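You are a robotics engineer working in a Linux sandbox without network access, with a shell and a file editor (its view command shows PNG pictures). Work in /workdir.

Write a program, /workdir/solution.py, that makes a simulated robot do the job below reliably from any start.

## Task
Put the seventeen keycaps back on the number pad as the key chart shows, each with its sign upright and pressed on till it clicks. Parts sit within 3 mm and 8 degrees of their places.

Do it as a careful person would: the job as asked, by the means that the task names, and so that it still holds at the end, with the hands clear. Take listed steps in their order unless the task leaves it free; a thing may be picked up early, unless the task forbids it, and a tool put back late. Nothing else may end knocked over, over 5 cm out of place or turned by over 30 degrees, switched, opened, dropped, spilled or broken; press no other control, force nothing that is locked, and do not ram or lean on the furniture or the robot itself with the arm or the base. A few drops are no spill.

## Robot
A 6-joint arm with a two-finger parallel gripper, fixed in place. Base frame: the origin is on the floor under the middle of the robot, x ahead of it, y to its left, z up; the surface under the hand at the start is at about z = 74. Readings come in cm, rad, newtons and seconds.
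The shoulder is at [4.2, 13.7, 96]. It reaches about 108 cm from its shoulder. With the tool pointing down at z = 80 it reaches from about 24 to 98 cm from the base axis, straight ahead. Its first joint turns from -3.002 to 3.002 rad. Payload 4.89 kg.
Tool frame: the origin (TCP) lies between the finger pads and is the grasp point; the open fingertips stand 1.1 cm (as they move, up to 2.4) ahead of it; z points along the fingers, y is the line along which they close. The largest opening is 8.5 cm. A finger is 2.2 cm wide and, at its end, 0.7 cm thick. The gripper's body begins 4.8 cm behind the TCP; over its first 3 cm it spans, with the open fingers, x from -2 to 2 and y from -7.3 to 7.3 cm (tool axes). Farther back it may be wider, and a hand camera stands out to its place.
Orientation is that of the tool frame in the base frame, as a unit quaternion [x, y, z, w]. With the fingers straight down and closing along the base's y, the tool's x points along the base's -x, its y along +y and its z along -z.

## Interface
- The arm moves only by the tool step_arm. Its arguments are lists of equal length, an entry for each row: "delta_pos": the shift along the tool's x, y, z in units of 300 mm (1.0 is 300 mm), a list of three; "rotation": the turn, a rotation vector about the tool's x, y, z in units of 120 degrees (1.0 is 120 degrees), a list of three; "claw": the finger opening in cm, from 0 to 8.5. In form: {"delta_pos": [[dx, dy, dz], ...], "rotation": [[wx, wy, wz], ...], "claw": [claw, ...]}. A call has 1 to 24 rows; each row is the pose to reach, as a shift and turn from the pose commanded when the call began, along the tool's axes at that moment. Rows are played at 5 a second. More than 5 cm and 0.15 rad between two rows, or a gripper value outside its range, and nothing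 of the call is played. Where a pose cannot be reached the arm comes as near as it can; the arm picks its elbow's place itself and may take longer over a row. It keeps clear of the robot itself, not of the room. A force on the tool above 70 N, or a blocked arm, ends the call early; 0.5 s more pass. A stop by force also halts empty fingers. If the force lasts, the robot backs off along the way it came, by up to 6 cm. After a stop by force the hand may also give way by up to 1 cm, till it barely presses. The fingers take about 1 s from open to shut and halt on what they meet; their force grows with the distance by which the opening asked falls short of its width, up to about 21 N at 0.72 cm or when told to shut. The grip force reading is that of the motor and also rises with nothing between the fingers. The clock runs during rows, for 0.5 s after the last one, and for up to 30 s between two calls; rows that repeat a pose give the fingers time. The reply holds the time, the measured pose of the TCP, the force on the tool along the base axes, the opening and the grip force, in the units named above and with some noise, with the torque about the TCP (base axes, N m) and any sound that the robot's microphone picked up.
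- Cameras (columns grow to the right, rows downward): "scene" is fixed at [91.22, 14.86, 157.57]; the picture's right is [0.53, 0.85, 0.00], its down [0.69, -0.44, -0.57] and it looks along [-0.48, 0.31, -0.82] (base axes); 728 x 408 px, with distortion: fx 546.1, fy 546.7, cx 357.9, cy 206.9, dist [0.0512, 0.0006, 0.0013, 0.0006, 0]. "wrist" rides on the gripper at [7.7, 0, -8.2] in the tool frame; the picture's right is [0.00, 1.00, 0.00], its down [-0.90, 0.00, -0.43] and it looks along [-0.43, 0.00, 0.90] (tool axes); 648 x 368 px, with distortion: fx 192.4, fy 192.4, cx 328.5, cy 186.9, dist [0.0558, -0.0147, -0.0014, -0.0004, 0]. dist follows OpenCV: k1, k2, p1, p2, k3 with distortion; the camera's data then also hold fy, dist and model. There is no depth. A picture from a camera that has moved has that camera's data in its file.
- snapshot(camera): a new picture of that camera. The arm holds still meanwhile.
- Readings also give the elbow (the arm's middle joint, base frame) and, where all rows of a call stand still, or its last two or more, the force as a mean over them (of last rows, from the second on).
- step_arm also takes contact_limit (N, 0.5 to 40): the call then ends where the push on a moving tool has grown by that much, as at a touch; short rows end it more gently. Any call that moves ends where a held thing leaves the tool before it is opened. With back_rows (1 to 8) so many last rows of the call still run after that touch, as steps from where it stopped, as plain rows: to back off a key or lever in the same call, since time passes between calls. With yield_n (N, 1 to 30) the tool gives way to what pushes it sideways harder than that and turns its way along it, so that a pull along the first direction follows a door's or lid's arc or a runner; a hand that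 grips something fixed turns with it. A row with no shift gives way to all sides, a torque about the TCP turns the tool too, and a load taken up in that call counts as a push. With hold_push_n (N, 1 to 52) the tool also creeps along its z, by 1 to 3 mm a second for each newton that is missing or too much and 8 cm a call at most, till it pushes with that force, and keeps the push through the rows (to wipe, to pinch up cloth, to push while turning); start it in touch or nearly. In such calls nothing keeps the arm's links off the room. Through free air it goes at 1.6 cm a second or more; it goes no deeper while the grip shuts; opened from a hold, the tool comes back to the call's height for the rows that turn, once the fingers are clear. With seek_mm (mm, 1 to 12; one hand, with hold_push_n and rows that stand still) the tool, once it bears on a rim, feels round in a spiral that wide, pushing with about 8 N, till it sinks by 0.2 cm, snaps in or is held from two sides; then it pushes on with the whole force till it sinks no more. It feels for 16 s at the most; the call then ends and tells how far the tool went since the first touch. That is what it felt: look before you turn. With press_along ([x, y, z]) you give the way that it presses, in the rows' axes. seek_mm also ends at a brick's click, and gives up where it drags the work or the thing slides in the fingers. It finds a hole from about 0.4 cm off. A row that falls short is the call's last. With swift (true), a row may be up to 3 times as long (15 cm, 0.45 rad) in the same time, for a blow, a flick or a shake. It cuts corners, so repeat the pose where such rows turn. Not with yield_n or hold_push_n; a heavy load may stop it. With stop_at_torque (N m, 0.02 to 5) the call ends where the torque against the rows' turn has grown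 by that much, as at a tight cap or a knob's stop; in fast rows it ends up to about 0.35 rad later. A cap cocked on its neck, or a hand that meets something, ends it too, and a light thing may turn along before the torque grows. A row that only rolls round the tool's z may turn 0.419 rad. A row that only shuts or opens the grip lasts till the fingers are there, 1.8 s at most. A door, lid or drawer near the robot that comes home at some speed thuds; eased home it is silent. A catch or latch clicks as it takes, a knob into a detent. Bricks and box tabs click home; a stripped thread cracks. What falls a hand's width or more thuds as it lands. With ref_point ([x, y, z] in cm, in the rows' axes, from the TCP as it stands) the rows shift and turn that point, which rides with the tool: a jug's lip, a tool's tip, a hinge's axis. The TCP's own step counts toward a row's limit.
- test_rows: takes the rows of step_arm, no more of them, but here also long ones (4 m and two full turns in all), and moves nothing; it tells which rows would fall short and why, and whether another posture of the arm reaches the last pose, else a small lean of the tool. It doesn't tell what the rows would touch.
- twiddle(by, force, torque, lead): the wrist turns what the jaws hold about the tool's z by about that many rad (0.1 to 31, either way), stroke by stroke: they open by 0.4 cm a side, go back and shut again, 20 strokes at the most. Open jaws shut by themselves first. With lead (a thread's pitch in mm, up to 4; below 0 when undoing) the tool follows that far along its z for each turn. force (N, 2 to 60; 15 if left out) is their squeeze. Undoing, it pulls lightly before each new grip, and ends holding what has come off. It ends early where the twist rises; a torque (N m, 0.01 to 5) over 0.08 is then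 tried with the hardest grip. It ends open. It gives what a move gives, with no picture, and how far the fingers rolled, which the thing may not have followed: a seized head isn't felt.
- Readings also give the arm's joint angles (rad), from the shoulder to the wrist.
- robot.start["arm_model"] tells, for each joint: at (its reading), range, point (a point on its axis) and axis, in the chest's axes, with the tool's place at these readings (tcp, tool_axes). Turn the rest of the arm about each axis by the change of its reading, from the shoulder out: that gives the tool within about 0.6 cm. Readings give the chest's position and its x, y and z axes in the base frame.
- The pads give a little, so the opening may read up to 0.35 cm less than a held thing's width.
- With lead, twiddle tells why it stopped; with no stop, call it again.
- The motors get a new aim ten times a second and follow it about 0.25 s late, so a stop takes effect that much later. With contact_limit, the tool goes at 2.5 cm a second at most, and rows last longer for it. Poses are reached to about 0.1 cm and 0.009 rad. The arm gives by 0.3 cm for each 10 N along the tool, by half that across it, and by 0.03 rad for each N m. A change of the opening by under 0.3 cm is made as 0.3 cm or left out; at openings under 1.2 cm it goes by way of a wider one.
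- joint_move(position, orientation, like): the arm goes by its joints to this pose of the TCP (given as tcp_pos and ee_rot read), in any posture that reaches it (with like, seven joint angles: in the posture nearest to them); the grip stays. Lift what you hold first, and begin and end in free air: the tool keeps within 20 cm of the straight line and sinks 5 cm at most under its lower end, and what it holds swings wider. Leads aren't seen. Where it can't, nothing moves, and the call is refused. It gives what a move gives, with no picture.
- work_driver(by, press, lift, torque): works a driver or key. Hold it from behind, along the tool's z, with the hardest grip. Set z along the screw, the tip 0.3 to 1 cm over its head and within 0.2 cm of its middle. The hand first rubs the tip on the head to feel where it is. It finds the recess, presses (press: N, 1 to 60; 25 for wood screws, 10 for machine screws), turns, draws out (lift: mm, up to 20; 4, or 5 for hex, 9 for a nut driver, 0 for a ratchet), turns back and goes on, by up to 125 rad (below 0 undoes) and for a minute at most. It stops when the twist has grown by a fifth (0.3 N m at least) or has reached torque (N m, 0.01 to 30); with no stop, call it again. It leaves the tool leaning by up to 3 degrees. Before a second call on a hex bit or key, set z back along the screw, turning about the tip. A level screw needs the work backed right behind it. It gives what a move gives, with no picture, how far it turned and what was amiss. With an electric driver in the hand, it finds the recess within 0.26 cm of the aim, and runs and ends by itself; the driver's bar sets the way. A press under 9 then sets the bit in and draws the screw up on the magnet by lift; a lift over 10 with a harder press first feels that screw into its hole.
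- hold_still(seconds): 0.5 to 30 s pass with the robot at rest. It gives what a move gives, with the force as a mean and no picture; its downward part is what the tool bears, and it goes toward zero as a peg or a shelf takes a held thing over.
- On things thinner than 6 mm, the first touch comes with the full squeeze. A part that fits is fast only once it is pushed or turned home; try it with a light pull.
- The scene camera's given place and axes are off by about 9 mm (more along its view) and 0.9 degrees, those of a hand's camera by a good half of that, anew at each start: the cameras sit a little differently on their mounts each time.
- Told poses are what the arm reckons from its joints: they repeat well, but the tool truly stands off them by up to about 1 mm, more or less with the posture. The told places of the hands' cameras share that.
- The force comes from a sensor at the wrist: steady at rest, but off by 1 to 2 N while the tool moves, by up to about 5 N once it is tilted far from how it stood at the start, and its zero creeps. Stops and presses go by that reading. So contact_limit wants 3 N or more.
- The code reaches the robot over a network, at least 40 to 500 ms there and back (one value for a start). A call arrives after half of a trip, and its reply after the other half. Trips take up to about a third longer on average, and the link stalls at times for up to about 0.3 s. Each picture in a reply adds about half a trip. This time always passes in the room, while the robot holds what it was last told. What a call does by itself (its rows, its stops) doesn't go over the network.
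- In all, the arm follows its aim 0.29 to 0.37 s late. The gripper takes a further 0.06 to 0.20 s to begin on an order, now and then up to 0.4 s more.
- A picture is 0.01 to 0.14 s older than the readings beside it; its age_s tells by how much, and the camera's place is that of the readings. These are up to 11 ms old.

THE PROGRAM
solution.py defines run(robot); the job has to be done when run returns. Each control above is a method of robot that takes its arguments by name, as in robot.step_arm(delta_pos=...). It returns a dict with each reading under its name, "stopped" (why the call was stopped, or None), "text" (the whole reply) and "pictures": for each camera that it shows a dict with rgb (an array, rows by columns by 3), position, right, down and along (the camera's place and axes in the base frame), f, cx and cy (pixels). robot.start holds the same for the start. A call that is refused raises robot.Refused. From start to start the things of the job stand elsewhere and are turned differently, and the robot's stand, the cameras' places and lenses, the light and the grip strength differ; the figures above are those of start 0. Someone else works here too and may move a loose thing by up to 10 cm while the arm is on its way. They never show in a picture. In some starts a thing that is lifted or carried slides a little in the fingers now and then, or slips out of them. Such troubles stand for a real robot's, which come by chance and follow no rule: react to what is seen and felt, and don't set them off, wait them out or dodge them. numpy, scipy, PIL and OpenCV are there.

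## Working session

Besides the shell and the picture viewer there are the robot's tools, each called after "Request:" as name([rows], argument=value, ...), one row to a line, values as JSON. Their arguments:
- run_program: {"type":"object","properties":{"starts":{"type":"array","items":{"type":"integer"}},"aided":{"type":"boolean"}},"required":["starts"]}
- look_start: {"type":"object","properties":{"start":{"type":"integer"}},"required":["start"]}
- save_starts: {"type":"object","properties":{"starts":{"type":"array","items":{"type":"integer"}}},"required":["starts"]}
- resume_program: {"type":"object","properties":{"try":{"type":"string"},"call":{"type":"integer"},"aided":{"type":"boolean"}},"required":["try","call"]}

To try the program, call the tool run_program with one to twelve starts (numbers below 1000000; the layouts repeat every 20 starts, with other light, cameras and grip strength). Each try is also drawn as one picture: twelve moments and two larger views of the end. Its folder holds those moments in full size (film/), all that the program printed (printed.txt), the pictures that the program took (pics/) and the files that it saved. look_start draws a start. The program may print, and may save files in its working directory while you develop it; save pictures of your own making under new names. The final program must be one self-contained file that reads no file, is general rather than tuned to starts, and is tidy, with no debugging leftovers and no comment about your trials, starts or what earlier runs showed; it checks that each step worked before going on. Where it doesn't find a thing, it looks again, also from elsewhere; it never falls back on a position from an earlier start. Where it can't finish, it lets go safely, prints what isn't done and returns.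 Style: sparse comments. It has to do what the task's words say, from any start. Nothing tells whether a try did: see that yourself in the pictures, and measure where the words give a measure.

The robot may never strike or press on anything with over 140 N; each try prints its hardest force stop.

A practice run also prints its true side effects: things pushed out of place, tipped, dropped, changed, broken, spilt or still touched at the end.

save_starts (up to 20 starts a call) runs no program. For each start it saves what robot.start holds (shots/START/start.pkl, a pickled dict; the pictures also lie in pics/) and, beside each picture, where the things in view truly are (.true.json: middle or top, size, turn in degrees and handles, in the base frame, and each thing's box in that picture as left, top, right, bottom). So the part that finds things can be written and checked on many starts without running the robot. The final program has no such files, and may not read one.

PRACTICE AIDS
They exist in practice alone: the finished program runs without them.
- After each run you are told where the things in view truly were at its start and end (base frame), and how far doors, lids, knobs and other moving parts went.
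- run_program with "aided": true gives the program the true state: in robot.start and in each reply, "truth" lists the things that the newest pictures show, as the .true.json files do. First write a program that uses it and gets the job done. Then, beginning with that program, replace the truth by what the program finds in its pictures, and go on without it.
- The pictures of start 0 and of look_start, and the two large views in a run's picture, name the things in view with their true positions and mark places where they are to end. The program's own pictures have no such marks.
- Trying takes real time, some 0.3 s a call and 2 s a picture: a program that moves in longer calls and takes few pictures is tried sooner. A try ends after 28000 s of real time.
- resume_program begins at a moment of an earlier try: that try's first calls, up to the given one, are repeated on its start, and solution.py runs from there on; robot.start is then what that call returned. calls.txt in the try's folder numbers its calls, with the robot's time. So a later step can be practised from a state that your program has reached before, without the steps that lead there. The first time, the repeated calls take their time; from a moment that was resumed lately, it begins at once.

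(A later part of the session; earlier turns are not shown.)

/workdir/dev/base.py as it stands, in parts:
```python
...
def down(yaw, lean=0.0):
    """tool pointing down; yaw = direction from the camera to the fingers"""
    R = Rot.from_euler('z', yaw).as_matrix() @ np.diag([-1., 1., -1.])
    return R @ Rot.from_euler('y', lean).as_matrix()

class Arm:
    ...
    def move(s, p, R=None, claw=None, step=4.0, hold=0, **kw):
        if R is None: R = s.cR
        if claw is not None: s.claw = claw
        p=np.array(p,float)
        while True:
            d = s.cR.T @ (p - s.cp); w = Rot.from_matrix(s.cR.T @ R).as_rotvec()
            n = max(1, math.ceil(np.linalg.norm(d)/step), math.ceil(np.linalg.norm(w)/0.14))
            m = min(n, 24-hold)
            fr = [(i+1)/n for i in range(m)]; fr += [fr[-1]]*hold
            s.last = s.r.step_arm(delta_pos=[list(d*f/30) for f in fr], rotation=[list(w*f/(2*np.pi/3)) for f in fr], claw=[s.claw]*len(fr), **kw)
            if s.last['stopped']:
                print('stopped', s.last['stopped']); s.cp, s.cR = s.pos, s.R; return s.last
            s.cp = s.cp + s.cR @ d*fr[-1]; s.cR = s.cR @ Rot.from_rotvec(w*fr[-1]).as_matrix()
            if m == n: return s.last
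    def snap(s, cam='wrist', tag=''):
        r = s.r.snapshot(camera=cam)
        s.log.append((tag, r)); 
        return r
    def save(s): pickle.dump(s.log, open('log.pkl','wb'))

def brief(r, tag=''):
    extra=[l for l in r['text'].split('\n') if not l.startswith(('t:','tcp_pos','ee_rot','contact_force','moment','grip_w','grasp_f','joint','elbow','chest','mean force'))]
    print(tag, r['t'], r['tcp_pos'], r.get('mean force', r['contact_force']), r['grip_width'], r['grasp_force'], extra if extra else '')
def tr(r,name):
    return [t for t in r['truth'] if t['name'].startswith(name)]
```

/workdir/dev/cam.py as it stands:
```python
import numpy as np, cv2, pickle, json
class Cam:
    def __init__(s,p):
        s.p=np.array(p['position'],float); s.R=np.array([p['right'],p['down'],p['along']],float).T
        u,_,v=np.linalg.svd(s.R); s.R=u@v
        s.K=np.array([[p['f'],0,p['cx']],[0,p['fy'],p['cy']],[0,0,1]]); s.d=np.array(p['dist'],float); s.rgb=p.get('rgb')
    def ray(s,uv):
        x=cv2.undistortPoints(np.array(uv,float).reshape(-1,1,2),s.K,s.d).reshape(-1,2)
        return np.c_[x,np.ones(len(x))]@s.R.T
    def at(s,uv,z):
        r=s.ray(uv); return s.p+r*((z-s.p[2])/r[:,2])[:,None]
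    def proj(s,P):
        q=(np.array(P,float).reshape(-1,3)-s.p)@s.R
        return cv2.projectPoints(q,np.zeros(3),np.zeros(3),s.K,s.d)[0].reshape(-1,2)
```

```bash
cd /workdir; head -22 runs/004_start0/printed.txt | cut -c1-260; ls runs/004_start0/pics/*.png; python3 -c "
import cv2, numpy as np, glob
ims=[cv2.imread(f) for f in sorted(glob.glob('runs/004_start0/pics/*wrist.png'))[1:7]]
cv2.imwrite('v/a.png',np.vstack([np.hstack([cv2.resize(im[100:300,200:450],None,fx=2,fy=2) for im in ims[i:i+3]]) for i in (0,3)]))"
```

```text
 4.9 [41.98, 44.96, 78.0] [0.26, 0.2, -0.06] 1.68 0.1 
stopped stopped in row 13: the force on the tool changed by as much as was asked; the commanded pose now lies on the row's line, as far along as the tool got
touch 8.1 [41.95, 44.96, 76.93] [-0.1, 0.2, 0.8] 1.68 0.0 ["stopped in row 13: the force on the tool changed by as much as was asked; the commanded pose now lies on the row's line, as far along as the tool got"]
 9.1 [41.96, 44.96, 76.93] [-0.13, 0.07, 0.73] 1.68 0.0 
 13.3 [35.88, 44.9, 77.53] [0.0, 0.52, 0.11] 2.96 0.1 
grip 15.7 [35.87, 44.9, 77.52] [-0.09, 0.17, 0.35] 1.64 20.9 
lift 17.1 [35.86, 44.9, 81.94] [-0.4, 0.2, -0.4] 1.64 21.1 
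[{'name': 'five keycap', 'centre': [35.9, 44.8, 79.5], 'size': [1.8, 1.8, 1.2], 'yaw': -2.0, 'tilt': 0, 'foot_top_z': [78.9, 80.1]}]
stopped stopped in row 4: the held thing left the tool; the commanded pose is now the measured one
 18.5 [46.32, 49.58, 82.03] [-0.3, 0.3, -0.1] 0.0 17.0 ['stopped in row 4: the held thing left the tool; the commanded pose is now the measured one']
[{'name': 'five keycap', 'centre': [39.0, 46.2, 75.1], 'size': [1.8, 1.8, 1.2], 'yaw': -2.0, 'tilt': 0, 'foot_top_z': [74.5, 75.6]}]
 20.0 [49.04, 50.85, 80.6] [0.12, 0.18, 0.0] 0.0 17.4 
[{'name': 'five keycap', 'centre': [39.0, 46.2, 75.1], 'size': [1.8, 1.8, 1.2], 'yaw': -2.0, 'tilt': 0, 'foot_top_z': [74.5, 75.6]}]
80.50 21.4 [49.05, 50.85, 80.51] [-0.43, -0.18, 0.05] 0.0 16.7 
80.40 22.6 [49.02, 50.83, 80.41] [-0.49, -0.15, 0.25] 0.0 16.9 
80.30 23.9 [49.07, 50.83, 80.32] [-0.49, -0.12, 0.21] 0.0 16.6 
80.20 25.2 [49.04, 50.84, 80.2] [-0.37, -0.01, 0.38] 0.0 17.0 
80.10 26.4 [49.05, 50.84, 80.12] [-0.34, 0.0, 0.54] 0.0 16.3 
80.00 27.7 [49.03, 50.82, 80.02] [-0.49, 0.16, 0.55] 0.0 17.4 
79.90 29.0 [49.04, 50.84, 79.92] [-0.56, -0.03, 0.47] 0.0 16.8 
79.80 30.2 [49.04, 50.84, 79.83] [-0.38, 0.09, 0.41] 0.0 16.8 
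79.70 31.5 [49.04, 50.84, 79.71] [-0.36, 0.1, 0.21] 0.0 16.9 
runs/004_start0/pics/000_scene.png
runs/004_start0/pics/000_wrist.png
runs/004_start0/pics/010_wrist.png
runs/004_start0/pics/012_wrist.png
runs/004_start0/pics/014_wrist.png
runs/004_start0/pics/017_wrist.png
runs/004_start0/pics/019_wrist.png
runs/004_start0/pics/051_wrist.png
runs/004_start0/pics/055_wrist.png
runs/004_start0/pics/056_scene.png
```

View /workdir/v/a.png

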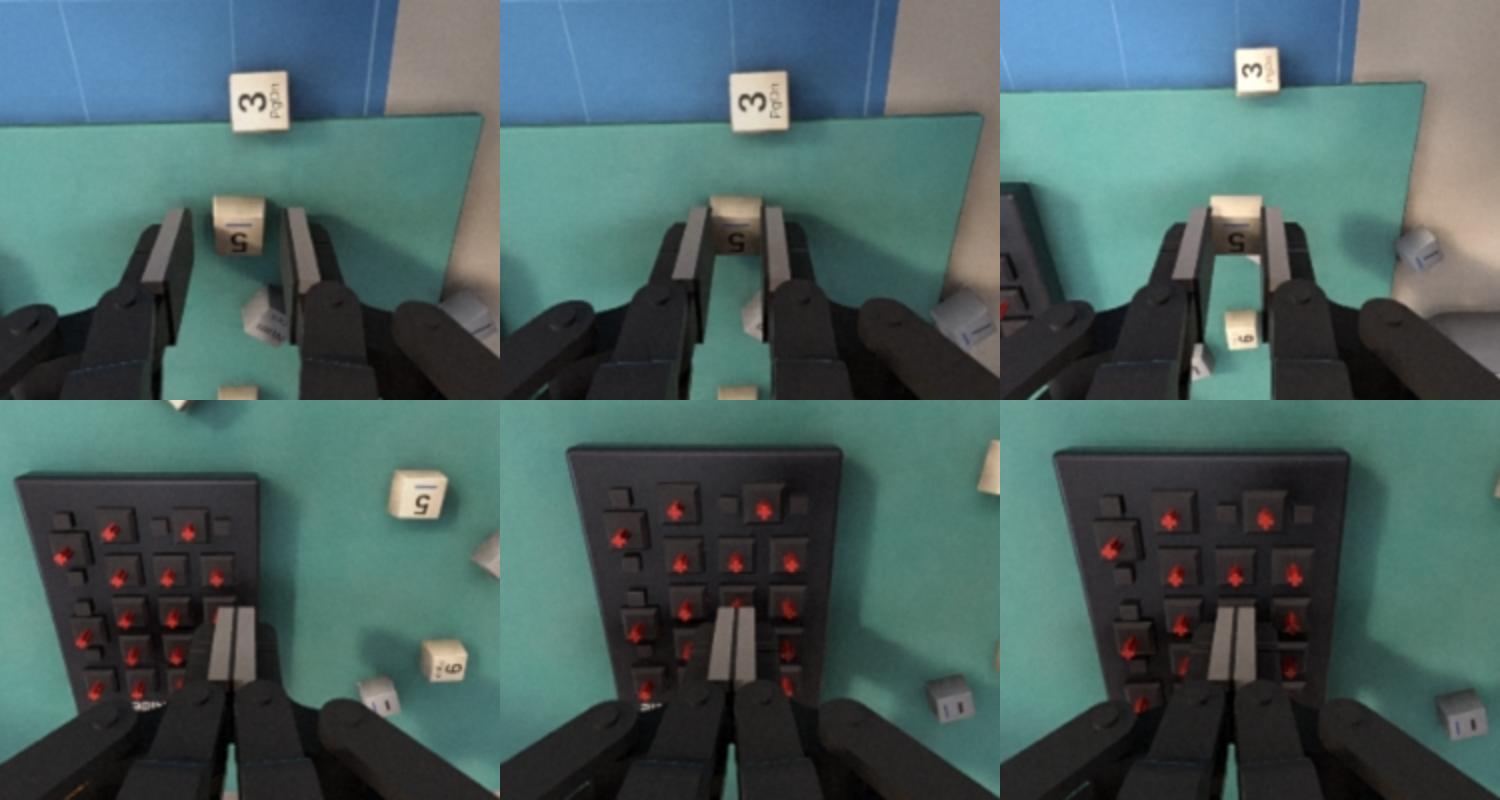

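```bash
cd /workdir; cat dev/base.py > solution.py; cat >> solution.py <<'EOF'

KEY=dict(lock=(0,0),slash=(1,0),star=(2,0),minus=(3,0),seven=(0,1),eight=(1,1),nine=(2,1),plus=(3,1.5),four=(0,2),five=(1,2),six=(2,2),one=(0,3),two=(1,3),three=(2,3),enter=(3,3.5),zero=(.5,4),dot=(2,4))
OFF=np.array([0.05,0.11])
def stem(n): return np.array([50+(KEY[n][0]-1.5)*1.905,50.7+(2-KEY[n][1])*1.905])+OFF
def pick(a,n,depth):
    for k in range(3):
        t=tr(a.snap(),n)[0]; c=np.array(t['centre'][:2])+OFF; top=t['foot_top_z'][0]+1.15
        q=round(t['yaw']/90); y=np.radians(90+t['yaw']-90*q)
        a.move([*c,81],down(y),claw=3.0,hold=1)
        a.move([*c,top+2.43-depth],hold=2)
        brief(a.move(a.cp,claw=0,hold=4),'grip')
        brief(a.move([*c,81.5],hold=1),'lift')
        r=a.move([*stem(n),81.5],down(np.radians(90-90*q)),hold=2); brief(r,'over')
        if r['grip_width']>1: return True
        a.move([50,50,86],claw=3.0)
def run(robot):
    a = Arm(robot)
    Y=np.pi/2
    a.move([42,45,90], down(Y), claw=3)
    for n,off in (('five',(0,0)),('six',(0.1,0)),('two',(0,0))):
        if not pick(a,n,0.55): continue
        print(tr(a.snap(),n))
        s=stem(n)+off
        for z in np.arange(80.4,78.0,-0.15):
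            r=a.move([*s,z],hold=1); brief(r,'%.2f'%z)
            if abs(r['contact_force'][2])>25 or r['stopped'] or 'click' in r['text']: break
        r=a.snap(); print(tr(r,n))
        brief(a.move(a.pos+[0,0,0.0],hold=1),'relax')
        brief(a.move(a.cp,claw=2.4,hold=3),'open')
        brief(a.move([*s,83]),'up'); r=a.snap(); print(tr(r,n))
        a.move([50,50,86],down(Y))
    a.snap('scene')
    a.save()
EOF
```

```text
(no output)
```

Request:
run_program(starts=[0], aided=true)

```text
start 0: the program ran to its end; ended at 82 s after 75 calls; force stops 0; side effects: none; picture: runs/005_start0/film.png
truly, at the start (base frame, cm): lock keycap middle [34.7, 49.0, 75.1], turned -37.0 degrees; slash keycap middle [27.2, 49.6, 74.9], turned 119.0 degrees; star keycap middle [73.4, 51.0, 74.6], turned -139.0 degrees; minus keycap middle [39.6, 49.4, 75.1], turned 114.0 degrees; seven keycap middle [19.4, 47.3, 74.6], turned 26.0 degrees; eight keycap middle [64.4, 58.3, 75.1], turned 178.0 degrees; nine keycap middle [36.2, 54.6, 75.1], turned 94.0 degrees; four keycap middle [80.2, 52.1, 74.6], turned -118.0 degrees; five keycap middle [35.8, 44.8, 75.1], turned -2.0 degrees; six keycap middle [68.1, 48.0, 75.1], turned -33.0 degrees; one keycap middle [59.9, 40.8, 74.9], turned 77.0 degrees; two keycap middle [48.3, 41.8, 75.1], turned -47.0 degrees; three keycap middle [35.0, 40.6, 74.9], turned -89.0 degrees; plus keycap middle [41.8, 60.5, 75.1], turned 59.0 degrees; enter keycap middle [56.2, 64.8, 75.1], turned -174.0 degrees; zero keycap middle [72.3, 63.0, 75.0], turned 84.0 degrees
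truly, at the end (base frame, cm): lock keycap middle [34.7, 49.0, 75.1], turned -37.0 degrees; slash keycap middle [27.2, 49.6, 74.9], turned 120.0 degrees; star keycap middle [73.4, 51.0, 74.6], turned -139.0 degrees; minus keycap middle [39.6, 49.4, 75.1], turned 114.0 degrees; seven keycap middle [19.4, 47.3, 74.6], turned 26.0 degrees; eight keycap middle [64.4, 58.3, 75.1], turned 178.0 degrees; nine keycap middle [36.2, 54.6, 75.1], turned 94.0 degrees; four keycap middle [80.2, 52.1, 74.6], turned -118.0 degrees; five keycap middle [49.1, 50.9, 77.3], turned 0.0 degrees; six keycap middle [51.0, 50.9, 77.3], turned -1.0 degrees; one keycap middle [59.9, 40.8, 74.9], turned 77.0 degrees; two keycap middle [49.1, 49.0, 77.3], turned 1.0 degrees; three keycap middle [35.0, 40.6, 74.8], turned -89.0 degrees; plus keycap middle [41.8, 60.5, 75.1], turned 59.0 degrees; enter keycap middle [56.2, 64.8, 75.1], turned -174.0 degrees; zero keycap middle [72.3, 63.0, 75.0], turned 84.0 degrees
 
80.25 39.2 [51.1, 50.84, 80.26] [-0.1, 0.4, 1.4] 1.64 20.5 
80.10 40.3 [51.17, 50.85, 80.18] [1.2, 0.2, 3.2] 1.64 20.9 
79.95 41.4 [51.19, 50.82, 80.15] [1.6, 1.5, 3.8] 1.64 20.6 
79.80 42.4 [51.19, 50.83, 80.14] [-1.1, -0.5, 7.1] 1.64 21.1 
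79.65 43.5 [51.2, 50.83, 80.14] [-2.1, -1.4, 11.4] 1.64 21.0 
79.50 44.6 [51.19, 50.82, 80.14] [-1.3, 0.5, 13.0] 1.64 20.7 
79.35 45.6 [51.19, 50.83, 80.13] [-3.4, -2.4, 17.6] 1.64 21.3 
79.20 46.7 [51.19, 50.83, 80.13] [-2.3, -0.7, 19.4] 1.64 20.7 
79.05 47.8 [51.16, 50.83, 80.12] [-4.7, -3.6, 24.1] 1.64 20.3 
78.90 48.8 [51.16, 50.83, 80.11] [-3.7, -1.9, 25.7] 1.64 21.3 
[{'name': 'six keycap', 'centre': [51.1, 50.8, 77.7], 'size': [1.8, 1.8, 1.2], 'yaw': 0.0, 'tilt': 1, 'foot_top_z': [77.1, 78.2]}]
relax 50.0 [51.17, 50.83, 80.17] [0.0, 0.1, 2.3] 1.64 20.7 
open 51.7 [51.2, 50.82, 80.19] [0.63, -0.11, 3.1] 2.48 0.1 
up 52.6 [51.09, 50.77, 83.02] [-0.2, 0.3, -0.4] 2.44 0.0 
[{'name': 'six keycap', 'centre': [51.0, 50.8, 77.3], 'size': [1.8, 1.8, 1.2], 'yaw': 3.0, 'tilt': 0, 'foot_top_z': [76.7, 77.9]}]
grip 59.1 [48.34, 41.88, 77.53] [-0.47, 0.09, 0.42] 1.64 20.6 
lift 60.2 [48.32, 41.9, 81.46] [-0.2, 0.2, -0.5] 1.64 21.4 
over 62.5 [49.1, 48.89, 81.47] [-0.19, -0.12, -0.19] 1.64 20.5 
[{'name': 'two keycap', 'centre': [49.2, 48.9, 79.0], 'size': [1.8, 1.8, 1.2], 'yaw': 0.0, 'tilt': 0, 'foot_top_z': [78.4, 79.6]}]
80.40 63.7 [49.13, 48.89, 80.42] [-0.1, 0.2, 0.6] 1.64 21.1 
80.25 64.7 [49.13, 48.89, 80.26] [-0.4, 0.0, 1.8] 1.64 20.9 
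80.10 65.8 [49.12, 48.86, 80.22] [-1.0, -1.2, 4.7] 1.64 20.3 
79.95 66.9 [49.1, 48.83, 80.16] [-1.5, -2.2, 6.6] 1.64 21.0 
79.80 67.9 [49.1, 48.8, 80.11] [-1.8, -2.5, 9.0] 1.64 20.3 
79.65 69.0 [49.1, 48.8, 80.09] [-2.2, -5.4, 12.1] 1.64 21.0 
79.50 70.0 [49.12, 48.8, 80.06] [-4.0, -5.3, 14.5] 1.64 20.3 
79.35 71.1 [49.11, 48.81, 80.06] [-3.0, -6.7, 17.0] 1.64 20.6 
79.20 72.2 [49.12, 48.82, 80.05] [-5.6, -6.6, 21.7] 1.64 20.6 
79.05 73.2 [49.12, 48.82, 80.05] [-2.7, -5.7, 22.7] 1.64 20.7 
78.90 74.3 [49.13, 48.82, 80.04] [-4.9, -4.9, 25.4] 1.64 20.7 
[{'name': 'two keycap', 'centre': [49.2, 48.8, 77.6], 'size': [1.8, 1.8, 1.2], 'yaw': 0.0, 'tilt': 1, 'foot_top_z': [77.0, 78.2]}]
relax 75.5 [49.14, 48.84, 80.18] [-0.5, -0.1, 3.1] 1.64 21.3 
open 77.4 [49.13, 48.75, 80.19] [-0.16, -1.0, 3.26] 2.48 0.1 
up 78.2 [49.07, 48.9, 83.0] [0.2, -0.1, -0.2] 2.44 0.0 
[{'name': 'two keycap', 'centre': [49.1, 49.0, 77.3], 'size': [1.8, 1.8, 1.2], 'yaw': 1.0, 'tilt': 0, 'foot_top_z': [76.7, 77.9]}]
```

```bash
cd /workdir; cat runs/005_start0/printed.txt | cut -c1-200
```

```text
grip 8.0 [35.88, 44.92, 77.56] [-0.11, -0.01, 0.31] 1.64 20.5 
lift 9.0 [35.84, 44.9, 81.51] [0.1, 0.0, -0.2] 1.64 20.8 
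over 10.9 [49.12, 50.79, 81.51] [0.1, 0.44, 0.08] 1.64 20.7 
[{'name': 'five keycap', 'centre': [49.1, 50.7, 79.0], 'size': [1.8, 1.8, 1.2], 'yaw': 0.0, 'tilt': 0, 'foot_top_z': [78.4, 79.6]}]
80.40 12.1 [49.11, 50.79, 80.46] [-0.1, 0.0, 0.5] 1.64 21.3 
80.25 13.2 [49.13, 50.79, 80.25] [-0.1, 0.3, 0.5] 1.64 20.7 
80.10 14.2 [49.12, 50.77, 80.14] [-0.5, 0.0, 0.4] 1.64 21.3 
79.95 15.3 [49.12, 50.81, 80.06] [-0.4, 1.0, 3.2] 1.64 20.4 
79.80 16.3 [49.12, 50.82, 80.05] [-1.6, -0.6, 7.4] 1.64 20.7 
79.65 17.4 [49.12, 50.83, 80.05] [-2.0, -1.2, 9.5] 1.64 21.2 
79.50 18.4 [49.12, 50.83, 80.05] [-2.5, -1.6, 11.7] 1.64 20.7 
79.35 19.5 [49.12, 50.83, 80.05] [-3.5, -2.3, 16.0] 1.64 21.0 
79.20 20.6 [49.12, 50.83, 80.04] [-2.4, -0.3, 17.7] 1.64 20.5 
79.05 21.6 [49.12, 50.84, 80.04] [-4.6, -3.3, 22.5] 1.64 21.3 
78.90 22.7 [49.12, 50.84, 80.03] [-3.5, -1.3, 24.2] 1.64 21.0 
78.75 23.8 [49.13, 50.86, 80.0] [-4.4, -1.6, 27.9] 1.64 20.8 
[{'name': 'five keycap', 'centre': [49.1, 50.8, 77.5], 'size': [1.8, 1.8, 1.2], 'yaw': 0.0, 'tilt': 1, 'foot_top_z': [77.0, 78.1]}]
relax 25.0 [49.14, 50.87, 80.0] [0.1, 0.7, 1.1] 1.64 20.7 
open 26.6 [49.14, 50.88, 80.0] [-0.26, 0.33, 0.52] 2.44 0.0 
up 27.5 [49.02, 50.73, 82.97] [0.0, 0.0, -0.1] 2.44 0.2 
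[{'name': 'five keycap', 'centre': [49.1, 50.8, 77.3], 'size': [1.8, 1.8, 1.2], 'yaw': 0.0, 'tilt': 0, 'foot_top_z': [76.7, 77.9]}]
grip 33.9 [68.14, 48.06, 77.52] [-0.19, 0.18, 0.41] 1.64 20.4 
lift 34.9 [68.17, 48.06, 81.56] [-0.6, 0.0, -0.5] 1.64 21.1 
over 37.0 [51.02, 50.73, 81.49] [-0.33, 0.21, 0.06] 1.64 20.1 
[{'name': 'six keycap', 'centre': [51.0, 50.7, 79.0], 'size': [1.8, 1.8, 1.2], 'yaw': 0.0, 'tilt': 0, 'foot_top_z': [78.4, 79.6]}]
80.40 38.2 [51.06, 50.84, 80.41] [-0.4, 0.1, 0.2] 1.64 20.6 
80.25 39.2 [51.1, 50.84, 80.26] [-0.1, 0.4, 1.4] 1.64 20.5 
80.10 40.3 [51.17, 50.85, 80.18] [1.2, 0.2, 3.2] 1.64 20.9 
79.95 41.4 [51.19, 50.82, 80.15] [1.6, 1.5, 3.8] 1.64 20.6 
79.80 42.4 [51.19, 50.83, 80.14] [-1.1, -0.5, 7.1] 1.64 21.1 
79.65 43.5 [51.2, 50.83, 80.14] [-2.1, -1.4, 11.4] 1.64 21.0 
79.50 44.6 [51.19, 50.82, 80.14] [-1.3, 0.5, 13.0] 1.64 20.7 
79.35 45.6 [51.19, 50.83, 80.13] [-3.4, -2.4, 17.6] 1.64 21.3 
79.20 46.7 [51.19, 50.83, 80.13] [-2.3, -0.7, 19.4] 1.64 20.7 
79.05 47.8 [51.16, 50.83, 80.12] [-4.7, -3.6, 24.1] 1.64 20.3 
78.90 48.8 [51.16, 50.83, 80.11] [-3.7, -1.9, 25.7] 1.64 21.3 
[{'name': 'six keycap', 'centre': [51.1, 50.8, 77.7], 'size': [1.8, 1.8, 1.2], 'yaw': 0.0, 'tilt': 1, 'foot_top_z': [77.1, 78.2]}]
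relax 50.0 [51.17, 50.83, 80.17] [0.0, 0.1, 2.3] 1.64 20.7 
open 51.7 [51.2, 50.82, 80.19] [0.63, -0.11, 3.1] 2.48 0.1 
up 52.6 [51.09, 50.77, 83.02] [-0.2, 0.3, -0.4] 2.44 0.0 
[{'name': 'six keycap', 'centre': [51.0, 50.8, 77.3], 'size': [1.8, 1.8, 1.2], 'yaw': 3.0, 'tilt': 0, 'foot_top_z': [76.7, 77.9]}]
grip 59.1 [48.34, 41.88, 77.53] [-0.47, 0.09, 0.42] 1.64 20.6 
lift 60.2 [48.32, 41.9, 81.46] [-0.2, 0.2, -0.5] 1.64 21.4 
over 62.5 [49.1, 48.89, 81.47] [-0.19, -0.12, -0.19] 1.64 20.5 
[{'name': 'two keycap', 'centre': [49.2, 48.9, 79.0], 'size': [1.8, 1.8, 1.2], 'yaw': 0.0, 'tilt': 0, 'foot_top_z': [78.4, 79.6]}]
80.40 63.7 [49.13, 48.89, 80.42] [-0.1, 0.2, 0.6] 1.64 21.1 
80.25 64.7 [49.13, 48.89, 80.26] [-0.4, 0.0, 1.8] 1.64 20.9 
80.10 65.8 [49.12, 48.86, 80.22] [-1.0, -1.2, 4.7] 1.64 20.3 
79.95 66.9 [49.1, 48.83, 80.16] [-1.5, -2.2, 6.6] 1.64 21.0 
79.80 67.9 [49.1, 48.8, 80.11] [-1.8, -2.5, 9.0] 1.64 20.3 
79.65 69.0 [49.1, 48.8, 80.09] [-2.2, -5.4, 12.1] 1.64 21.0 
79.50 70.0 [49.12, 48.8, 80.06] [-4.0, -5.3, 14.5] 1.64 20.3 
79.35 71.1 [49.11, 48.81, 80.06] [-3.0, -6.7, 17.0] 1.64 20.6 
79.20 72.2 [49.12, 48.82, 80.05] [-5.6, -6.6, 21.7] 1.64 20.6 
79.05 73.2 [49.12, 48.82, 80.05] [-2.7, -5.7, 22.7] 1.64 20.7 
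78.90 74.3 [49.13, 48.82, 80.04] [-4.9, -4.9, 25.4] 1.64 20.7 
[{'name': 'two keycap', 'centre': [49.2, 48.8, 77.6], 'size': [1.8, 1.8, 1.2], 'yaw': 0.0, 'tilt': 1, 'foot_top_z': [77.0, 78.2]}]
relax 75.5 [49.14, 48.84, 80.18] [-0.5, -0.1, 3.1] 1.64 21.3 
open 77.4 [49.13, 48.75, 80.19] [-0.16, -1.0, 3.26] 2.48 0.1 
up 78.2 [49.07, 48.9, 83.0] [0.2, -0.1, -0.2] 2.44 0.0 
[{'name': 'two keycap', 'centre': [49.1, 49.0, 77.3], 'size': [1.8, 1.8, 1.2], 'yaw': 1.0, 'tilt': 0, 'foot_top_z': [76.7, 77.9]}]
```

```bash
cd /workdir; cat >> dev/base.py <<'EOF'
KEY=dict(lock=(0,0),slash=(1,0),star=(2,0),minus=(3,0),seven=(0,1),eight=(1,1),nine=(2,1),plus=(3,1.5),four=(0,2),five=(1,2),six=(2,2),one=(0,3),two=(1,3),three=(2,3),enter=(3,3.5),zero=(.5,4),dot=(2,4))
OFF=np.array([0.05,0.11])
def stem(n): return np.array([50+(KEY[n][0]-1.5)*1.905,50.7+(2-KEY[n][1])*1.905])+OFF
EOF
cat dev/base.py > solution.py; cat >> solution.py <<'EOF'
def run(robot):
    a = Arm(robot)
    Y=np.pi/2
    a.move([50,55,83], down(Y), claw=0,hold=2); a.snap()
    a.move([50,55,83], down(0), claw=0,hold=2); a.snap()
    a.move([50,50,83], down(Y), claw=0)
    for n in ('two','six'):
        s=stem(n)
        a.move([*s,81],hold=1)
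        for z in np.arange(80.4,78.0,-0.15):
            r=a.move([*s,z],hold=0); brief(r,'%.2f'%z)
            if abs(r['contact_force'][2])>30 or r['stopped']: break
        brief(a.move([*s,83]),'up'); r=a.snap(); print([(t['name'],t['centre'],t['yaw'],t['foot_top_z']) for t in r['truth'] if t['centre'][2]>76])
    a.move([50,55,83], down(0), claw=0,hold=2); a.snap()
    a.save()
EOF
tail -3 runs/005_start0/calls.txt
```

```text
73 78.3 s snapshot
74 81.4 s step_arm
75 81.5 s snapshot
```

Request:
resume_program(try="005_start0", call=74, aided=true)

```text
start 0: the program ran to its end; ended at 120 s after 38 calls; force stops 0; side effects: none; picture: runs/006_start0/film.png
truly, at the start (base frame, cm): lock keycap middle [34.7, 49.0, 75.1], turned -37.0 degrees; slash keycap middle [27.2, 49.6, 74.9], turned 119.0 degrees; star keycap middle [73.4, 51.0, 74.6], turned -139.0 degrees; minus keycap middle [39.6, 49.4, 75.1], turned 114.0 degrees; seven keycap middle [19.4, 47.3, 74.6], turned 26.0 degrees; eight keycap middle [64.4, 58.3, 75.1], turned 178.0 degrees; nine keycap middle [36.2, 54.6, 75.1], turned 94.0 degrees; four keycap middle [80.2, 52.1, 74.6], turned -118.0 degrees; five keycap middle [35.8, 44.8, 75.1], turned -2.0 degrees; six keycap middle [68.1, 48.0, 75.1], turned -33.0 degrees; one keycap middle [59.9, 40.8, 74.9], turned 77.0 degrees; two keycap middle [48.3, 41.8, 75.1], turned -47.0 degrees; three keycap middle [35.0, 40.6, 74.9], turned -89.0 degrees; plus keycap middle [41.8, 60.5, 75.1], turned 59.0 degrees; enter keycap middle [56.2, 64.8, 75.1], turned -174.0 degrees; zero keycap middle [72.3, 63.0, 75.0], turned 84.0 degrees
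truly, at the end (base frame, cm): star keycap middle [73.4, 51.0, 74.6], turned -139.0 degrees; minus keycap middle [39.7, 49.5, 75.1], turned 114.0 degrees; eight keycap middle [64.5, 58.4, 75.1], turned 178.0 degrees; nine keycap middle [36.3, 54.7, 75.1], turned 94.0 degrees; four keycap middle [80.2, 52.1, 74.6], turned -118.0 degrees; five keycap middle [49.1, 50.9, 77.3], turned 0.0 degrees; six keycap middle [51.0, 50.9, 77.2], turned -1.0 degrees; one keycap middle [59.9, 40.8, 74.9], turned 76.0 degrees; two keycap middle [49.1, 49.0, 77.2], turned 1.0 degrees; three keycap middle [35.1, 40.6, 74.8], turned -89.0 degrees; plus keycap middle [41.9, 60.6, 75.1], turned 59.0 degrees; enter keycap middle [56.3, 64.9, 75.1], turned -174.0 degrees; zero keycap middle [72.4, 63.0, 75.0], turned 85.0 degrees; dot keycap middle [64.3, 50.1, 75.1], turned -5.0 degrees; number pad middle [50.1, 51.4, 75.9], turned 0.0 degrees; teal kit board middle [50.1, 53.4, 74.2], turned 0.0 degrees
80.40 91.7 [49.11, 48.9, 80.35] [-0.2, 0.2, 0.3] 0.0 17.6 
80.25 92.6 [49.13, 48.9, 80.27] [0.1, 0.2, 0.7] 0.0 11.7 
80.10 93.5 [49.14, 48.91, 80.24] [-0.5, -0.3, 4.3] 0.0 11.8 
79.95 94.4 [49.13, 48.88, 80.14] [-1.0, -0.8, 5.8] 0.0 11.1 ['heard: snap']
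79.80 95.2 [49.13, 48.88, 80.13] [-1.2, -1.0, 7.7] 0.0 11.1 
79.65 96.1 [49.14, 48.89, 80.12] [-2.0, -1.5, 11.9] 0.0 11.0 
79.50 96.9 [49.15, 48.89, 80.12] [-2.4, -1.9, 14.0] 0.0 11.5 
79.35 97.8 [49.17, 48.9, 80.11] [-3.5, -2.8, 18.5] 0.0 10.9 
79.20 98.7 [49.18, 48.93, 80.11] [-2.1, -3.9, 20.7] 0.0 11.5 
79.05 99.5 [49.17, 48.92, 80.1] [-1.7, -3.0, 24.5] 0.0 10.8 
78.90 100.4 [49.18, 48.93, 80.1] [-1.9, -2.8, 27.0] 0.0 10.8 
78.75 101.2 [49.19, 48.94, 80.09] [-2.8, -3.4, 31.0] 0.0 11.1 
up 102.3 [49.1, 48.9, 83.02] [-0.4, -0.1, -0.5] 0.0 17.1 
[('five keycap', [49.1, 50.9, 77.3], 0.0, [76.7, 77.9]), ('six keycap', [51.0, 50.9, 77.3], -1.0, [76.7, 77.9]), ('two keycap', [49.1, 49.0, 77.2], 1.0, [76.6, 77.7])]
80.40 104.4 [50.97, 50.78, 80.38] [0.0, 0.0, 0.6] 0.0 17.0 
80.25 105.2 [50.97, 50.81, 80.26] [-0.1, -0.1, 0.7] 0.0 11.3 
80.10 106.1 [50.98, 50.81, 80.23] [-0.7, -0.6, 4.4] 0.0 10.9 
79.95 107.0 [50.98, 50.8, 80.14] [-1.1, -0.8, 5.3] 0.0 11.0 ['heard: snap']
79.80 107.8 [50.99, 50.8, 80.13] [-1.7, -1.4, 9.2] 0.0 11.2 
79.65 108.7 [51.01, 50.8, 80.13] [-2.4, -1.9, 11.6] 0.0 11.2 
79.50 109.6 [51.01, 50.8, 80.12] [-2.7, -2.5, 13.7] 0.0 11.4 
79.35 110.4 [51.03, 50.81, 80.11] [-3.5, -2.9, 17.8] 0.0 11.2 
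79.20 111.3 [51.07, 50.82, 80.13] [-3.9, -3.2, 19.9] 0.0 11.3 
79.05 112.1 [51.09, 50.83, 80.12] [-4.4, -3.8, 23.8] 0.0 11.4 
78.90 113.0 [51.11, 50.84, 80.12] [-3.9, -2.5, 25.8] 0.0 11.3 
78.75 113.9 [51.12, 50.85, 80.12] [-3.5, -4.0, 29.6] 0.0 11.1 
78.60 114.7 [51.12, 50.87, 80.09] [-3.7, -4.4, 32.0] 0.0 10.9 
up 115.8 [51.01, 50.83, 82.96] [-0.5, -0.1, -0.7] 0.0 17.1 
[('five keycap', [49.1, 50.9, 77.3], 0.0, [76.7, 77.9]), ('six keycap', [51.0, 50.9, 77.2], -1.0, [76.6, 77.7]), ('two keycap', [49.1, 49.0, 77.2], 1.0, [76.6, 77.7])]
```

```bash
cd /workdir; cat >> dev/base.py <<'EOF'
def pick(a,n,depth):
    for k in range(3):
        t=tr(a.snap(),n)[0]; c=np.array(t['centre'][:2])+OFF; top=t['foot_top_z'][0]+1.15
        q=round(t['yaw']/90); y=np.radians(90+t['yaw']-90*q)
        a.move([*c,81],down(y),claw=3.0,hold=1)
        a.move([*c,top+2.43-depth],hold=2)
        brief(a.move(a.cp,claw=0,hold=4),'grip')
        brief(a.move([*c,81.5],hold=1),'lift')
        r=a.move([*stem(n),81.5],down(np.radians(90-90*q)),hold=2); brief(r,'over')
        if r['grip_width']>1: return True
        a.move([50,50,86],claw=3.0)
EOF
sed -i "s/print('stopped', s.last\['stopped'\]); //" dev/base.py
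cat dev/base.py > solution.py; cat >> solution.py <<'EOF'
def run(robot):
    a = Arm(robot)
    Y=np.pi/2
    a.move([42,45,90], down(Y), claw=3)
    n='five'
    pick(a,n,0.35); print(tr(a.snap(),n))
    s=stem(n)
    offs=[(x,0) for x in (-.4,-.3,-.2,-.15,-.1,-.05,0,.05,.1,.15,.2,.3,.4)]+[(0,x) for x in (-.4,-.3,-.2,-.15,-.1,-.05,.05,.1,.15,.2,.3,.4)]
    for o in offs:
        r0=a.move([*(s+o),80.7],hold=1)
        r=a.move([*(s+o),79.6],step=0.05,contact_limit=3)
        print(o,r0['tcp_pos'],r['tcp_pos'],r['contact_force'],r['grip_width'],'snap' in r['text'], bool(r['stopped']))
        if 'snap' in r['text']: break
        a.move([*(s+o),80.7])
    print(tr(a.snap(),n))
    a.save()
EOF
```

```text
(no output)
```

Request:
run_program(starts=[0], aided=true)

```text
start 0: the program ran to its end; ended at 128 s after 84 calls; force stops 0; side effects: pad five is still touched; picture: runs/007_start0/film.png
truly, at the start (base frame, cm): lock keycap middle [34.7, 49.0, 75.1], turned -37.0 degrees; slash keycap middle [27.2, 49.6, 74.9], turned 119.0 degrees; star keycap middle [73.4, 51.0, 74.6], turned -139.0 degrees; minus keycap middle [39.6, 49.4, 75.1], turned 114.0 degrees; seven keycap middle [19.4, 47.3, 74.6], turned 26.0 degrees; eight keycap middle [64.4, 58.3, 75.1], turned 178.0 degrees; nine keycap middle [36.2, 54.6, 75.1], turned 94.0 degrees; four keycap middle [80.2, 52.1, 74.6], turned -118.0 degrees; five keycap middle [35.8, 44.8, 75.1], turned -2.0 degrees; six keycap middle [68.1, 48.0, 75.1], turned -33.0 degrees; one keycap middle [59.9, 40.8, 74.9], turned 77.0 degrees; two keycap middle [48.3, 41.8, 75.1], turned -47.0 degrees; three keycap middle [35.0, 40.6, 74.9], turned -89.0 degrees; plus keycap middle [41.8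, 60.5, 75.1], turned 59.0 degrees; enter keycap middle [56.2, 64.8, 75.1], turned -174.0 degrees; zero keycap middle [72.3, 63.0, 75.0], turned 84.0 degrees
truly, at the end (base frame, cm): lock keycap middle [34.7, 49.0, 75.1], turned -37.0 degrees; slash keycap middle [27.1, 49.6, 74.9], turned 119.0 degrees; star keycap middle [73.4, 51.0, 74.6], turned -139.0 degrees; minus keycap middle [39.6, 49.4, 75.1], turned 114.0 degrees; eight keycap middle [64.4, 58.3, 75.1], turned 178.0 degrees; nine keycap middle [36.2, 54.6, 75.1], turned 94.0 degrees; four keycap middle [80.2, 52.1, 74.6], turned -118.0 degrees; five keycap middle [49.2, 51.1, 78.0], turned 0.0 degrees; six keycap middle [68.1, 48.0, 75.1], turned -33.0 degrees; one keycap middle [59.9, 40.8, 74.9], turned 78.0 degrees; two keycap middle [48.3, 41.8, 75.1], turned -47.0 degrees; three keycap middle [35.0, 40.6, 74.9], turned -89.0 degrees; enter keycap middle [56.2, 64.8, 75.1], turned -174.0 degrees; zero keycap middle [72.3, 63.0, 75.0], turned 84.0 degrees; dot keycap middle [64.2, 50.0, 75.1], turned -5.0 degrees; number pad middle [50.0, 51.3, 75.9], turned 0.0 degrees
85, 44.89, 81.52] [-0.3, 0.0, 0.1] 1.6 21.1 
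over 11.1 [49.09, 50.78, 81.5] [0.06, 0.15, 0.02] 1.6 20.8 
[{'name': 'five keycap', 'centre': [49.1, 50.7, 78.8], 'size': [1.8, 1.8, 1.2], 'yaw': 0.0, 'tilt': 1, 'foot_top_z': [78.2, 79.4]}]
(-0.4, 0) [48.69, 50.76, 80.68] [48.69, 50.76, 80.49] [-0.1, 0.0, 0.2] 1.6 False True
(-0.3, 0) [48.82, 50.8, 80.66] [48.83, 50.79, 80.38] [0.1, 0.2, 0.5] 1.6 False True
(-0.2, 0) [48.88, 50.89, 80.67] [48.91, 50.9, 80.32] [0.0, 0.2, 1.0] 1.6 False True
(-0.15, 0) [48.93, 50.75, 80.63] [48.94, 50.76, 80.31] [-0.5, 0.3, 0.5] 1.6 False True
(-0.1, 0) [48.95, 50.86, 80.68] [48.99, 50.89, 80.21] [0.0, 0.1, 0.1] 1.6 False True
(-0.05, 0) [49.02, 50.7, 80.66] [49.0, 50.71, 80.31] [-0.2, 0.0, -0.1] 1.6 False True
(0, 0) [49.19, 50.85, 80.74] [49.14, 50.82, 80.28] [-0.3, 0.1, 0.4] 1.6 False True
(0.05, 0) [49.13, 50.8, 80.68] [49.12, 50.84, 80.25] [-0.1, -0.2, 0.7] 1.6 False True
(0.1, 0) [49.21, 50.77, 80.66] [49.16, 50.79, 80.27] [-0.3, 0.1, 0.2] 1.6 False True
(0.15, 0) [49.29, 50.82, 80.69] [49.29, 50.83, 80.41] [-0.1, 0.2, 0.3] 1.6 False True
(0.2, 0) [49.36, 50.79, 80.71] [49.37, 50.81, 80.47] [-0.2, -0.2, 0.4] 1.6 False True
(0.3, 0) [49.38, 50.81, 80.71] [49.37, 50.81, 80.51] [0.0, 0.1, 0.2] 1.6 False True
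(0.4, 0) [49.46, 50.75, 80.69] [49.47, 50.78, 80.5] [-0.2, -0.1, 0.1] 1.6 False True
(0, -0.4) [49.12, 50.46, 80.67] [49.13, 50.46, 80.47] [-0.3, 0.2, 0.3] 1.6 False True
(0, -0.3) [49.14, 50.48, 80.67] [49.13, 50.48, 80.48] [-0.3, 0.1, 0.2] 1.6 False True
(0, -0.2) [49.09, 50.6, 80.69] [49.08, 50.63, 80.42] [0.1, 0.3, 0.5] 1.6 False True
(0, -0.15) [49.09, 50.63, 80.7] [49.09, 50.67, 80.39] [0.0, 0.1, -0.1] 1.6 False True
(0, -0.1) [49.07, 50.67, 80.72] [49.07, 50.68, 80.37] [-0.2, 0.2, 0.1] 1.6 False True
(0, -0.05) [49.12, 50.79, 80.67] [49.12, 50.81, 80.28] [0.0, -0.2, 0.2] 1.6 False True
(0, 0.05) [49.1, 50.8, 80.67] [49.12, 50.83, 80.25] [-0.2, 0.0, 0.3] 1.6 False True
(0, 0.1) [49.09, 50.82, 80.69] [49.1, 50.84, 80.23] [0.1, 0.0, 0.4] 1.6 False True
(0, 0.15) [49.05, 50.98, 80.63] [49.04, 50.97, 80.28] [-0.2, 0.0, 0.1] 1.6 False True
(0, 0.2) [49.1, 51.08, 80.72] [49.11, 51.08, 80.38] [-0.4, -0.5, 0.2] 1.6 False True
(0, 0.3) [49.11, 51.07, 80.69] [49.11, 51.09, 80.35] [-0.2, -0.2, 0.2] 1.6 False True
(0, 0.4) [49.16, 51.18, 80.7] [49.07, 51.23, 80.48] [-0.2, 0.0, -0.1] 1.6 False True
[{'name': 'five keycap', 'centre': [49.2, 51.1, 78.0], 'size': [1.8, 1.8, 1.2], 'yaw': 0.0, 'tilt': 1, 'foot_top_z': [77.4, 78.6]}]
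```

```bash
cd /workdir; cat > dev/top.py <<'EOF'
import sys; sys.path.insert(0,'dev')
from cam import *
out=[]
for s in range(20):
    d=pickle.load(open(f'shots/{s}/start.pkl','rb')); c=Cam(d['pictures']['scene'])
    xs,ys=np.meshgrid(np.arange(-40,120,.25),np.arange(-110,110,.25))
    P=np.c_[xs.ravel(),ys.ravel(),np.full(xs.size,74.5)]
    uv=c.proj(P).astype(np.float32).reshape(*xs.shape,2)
    im=cv2.remap(c.rgb,uv[...,0],uv[...,1],cv2.INTER_LINEAR).astype(np.float32)
    m=((im[...,1]>1.25*im[...,0])&(im[...,1]>0.97*im[...,2])&(im[...,1]>25)).astype(np.uint8)
    m=cv2.morphologyEx(m,cv2.MORPH_OPEN,np.ones((3,3)))
    cn=max(cv2.findContours(m,0,1)[0],key=cv2.contourArea); (cx,cy),(w,h),ang=cv2.minAreaRect(cn)
    if w<h: w,h,ang=h,w,ang+90
    C=np.array([-40+cx/4,-110+cy/4]); a=np.radians(ang); ex=np.array([np.cos(a),np.sin(a)]); ey=np.array([-ex[1],ex[0]])
    if ey@C<0: ex,ey=-ex,-ey
    t=json.load(open(f'shots/{s}/pics/000_scene.true.json'))['things']; Q=np.array([x['centre'][:2] for x in t])
    L=np.c_[(Q-C)@ex,(Q-C)@ey]
    print(s,C.round(1),round(w/4,1),round(h/4,1),'far dir %.0f'%np.degrees(np.arctan2(ey[1],ey[0])),'caps',L.min(0).round(1),L.max(0).round(1),'reach',np.linalg.norm(Q,axis=1).min().round(),np.linalg.norm(Q,axis=1).max().round(), 'scenecam',np.round([(c.p[:2]-C)@ex,(c.p[:2]-C)@ey,c.p[2]]),'base',np.round([-C@ex,-C@ey]))
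    u,v=np.meshgrid(np.arange(-45,40,.25),np.arange(22,-22,-.25))
    P=np.c_[C+u.reshape(-1,1)*ex+v.reshape(-1,1)*ey,np.full(u.size,74.5)]
    uv=c.proj(P).astype(np.float32).reshape(*u.shape,2)
    im=cv2.remap(c.rgb,uv[...,0],uv[...,1],cv2.INTER_LINEAR)[...,::-1].copy()
    im=np.clip(im*(130/np.median(im)),0,255).astype(np.uint8)
    cv2.putText(im,str(s),(3,170),0,.6,(0,0,255),2); out.append(im)
cv2.imwrite('v/a.png',np.vstack([np.hstack(out[i:i+4]) for i in range(0,20,4)]))
EOF
python3 dev/top.py
```

```text
0 [52.2 52.4] 42.3 23.3 far dir 91 caps [-32.9 -11.8] [28.  12.3] reach 51.0 96.0 scenecam [ 38. -38. 158.] base [-53. -52.]
1 [43.5 58.5] 43.9 23.8 far dir 90 caps [-19.6 -17.7] [27.6  9.6] reach 48.0 92.0 scenecam [ 52. -40. 143.] base [-44. -58.]
2 [49.8 55.1] 44.0 24.2 far dir 90 caps [-30.8 -15. ] [27.2  9. ] reach 47.0 97.0 scenecam [ 46. -43. 154.] base [-50. -55.]
3 [48.9 62.8] 45.4 24.4 far dir 90 caps [-19.1 -20.1] [26.3 11.4] reach 52.0 98.0 scenecam [ 62. -46. 131.] base [-48. -63.]
4 [39.3 57.2] 43.3 23.4 far dir 91 caps [-28.  -14.7] [27.3 12. ] reach 51.0 90.0 scenecam [ 45. -32. 155.] base [-40. -57.]
5 [49.2 53.5] 44.8 24.2 far dir 90 caps [-22.6 -18.4] [29.4 12.2] reach 47.0 89.0 scenecam [ 59. -41. 142.] base [-49. -53.]
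6 [ 45.1 -69. ] 44.0 24.0 far dir -89 caps [-23.3 -22.4] [23.8 10.6] reach 56.0 99.0 scenecam [-54. -44. 135.] base [ 44. -70.]
7 [44.6 52.5] 43.2 23.5 far dir 90 caps [-31.3 -16.8] [21.6 12.4] reach 50.0 86.0 scenecam [ 34. -53. 148.] base [-45. -53.]
8 [46.5 57.6] 43.4 23.8 far dir 89 caps [-28.4 -15.6] [27.9 10.2] reach 46.0 95.0 scenecam [ 52. -32. 150.] base [-46. -58.]
9 [20.3 74.9] 44.6 24.4 far dir 91 caps [-28.7 -15.3] [28.3 10.5] reach 60.0 93.0 scenecam [-48. -56. 142.] base [-22. -75.]
10 [57.3 62.5] 43.9 23.8 far dir 89 caps [-26.2 -18.7] [20.7  9.5] reach 54.0 104.0 scenecam [ 41. -30. 157.] base [-56. -63.]
11 [ 36.2 -69.2] 43.5 24.0 far dir -90 caps [-23.  -23.4] [29.   8.3] reach 55.0 90.0 scenecam [-34. -43. 154.] base [ 36. -69.]
12 [31.5 88.8] 1.4 0.7 far dir 45 caps [-24.5 -48.5] [21.7 -0.7] reach 59.0 94.0 scenecam [ 63. -27. 154.] base [ 40. -85.]
13 [63.5 56.3] 41.7 22.9 far dir 91 caps [-33.3 -15.4] [23.6 13.7] reach 52.0 106.0 scenecam [ 61. -41. 131.] base [-64. -56.]
14 [39.6 54.3] 44.3 23.9 far dir 89 caps [-29.9 -18.5] [25.9  9.1] reach 38.0 87.0 scenecam [ 59. -41. 138.] base [-39. -55.]
15 [ 75.5 -19.3] 45.0 24.3 far dir -1 caps [-28.9 -15.3] [27.2  8. ] reach 61.0 87.0 scenecam [ 57. -51. 134.] base [-18. -76.]
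16 [49.2 62.5] 43.0 23.5 far dir 90 caps [-30.2 -14.1] [33.  12.1] reach 58.0 104.0 scenecam [ -8. -45. 179.] base [-49. -63.]
17 [56.3 58.6] 44.0 23.8 far dir 89 caps [-30.5 -22. ] [24.6 12.3] reach 51.0 104.0 scenecam [ 59. -35. 140.] base [-56. -59.]
18 [54.5 57.6] 44.4 23.3 far dir 89 caps [-27.9 -19.5] [28.4 10.9] reach 50.0 96.0 scenecam [ 56. -42. 139.] base [-54. -58.]
19 [39.4 60. ] 34.2 11.5 far dir 90 caps [-21.9 -22.8] [33.7  3.5] reach 42.0 91.0 scenecam [ 62. -55. 142.] base [-39. -60.]
```

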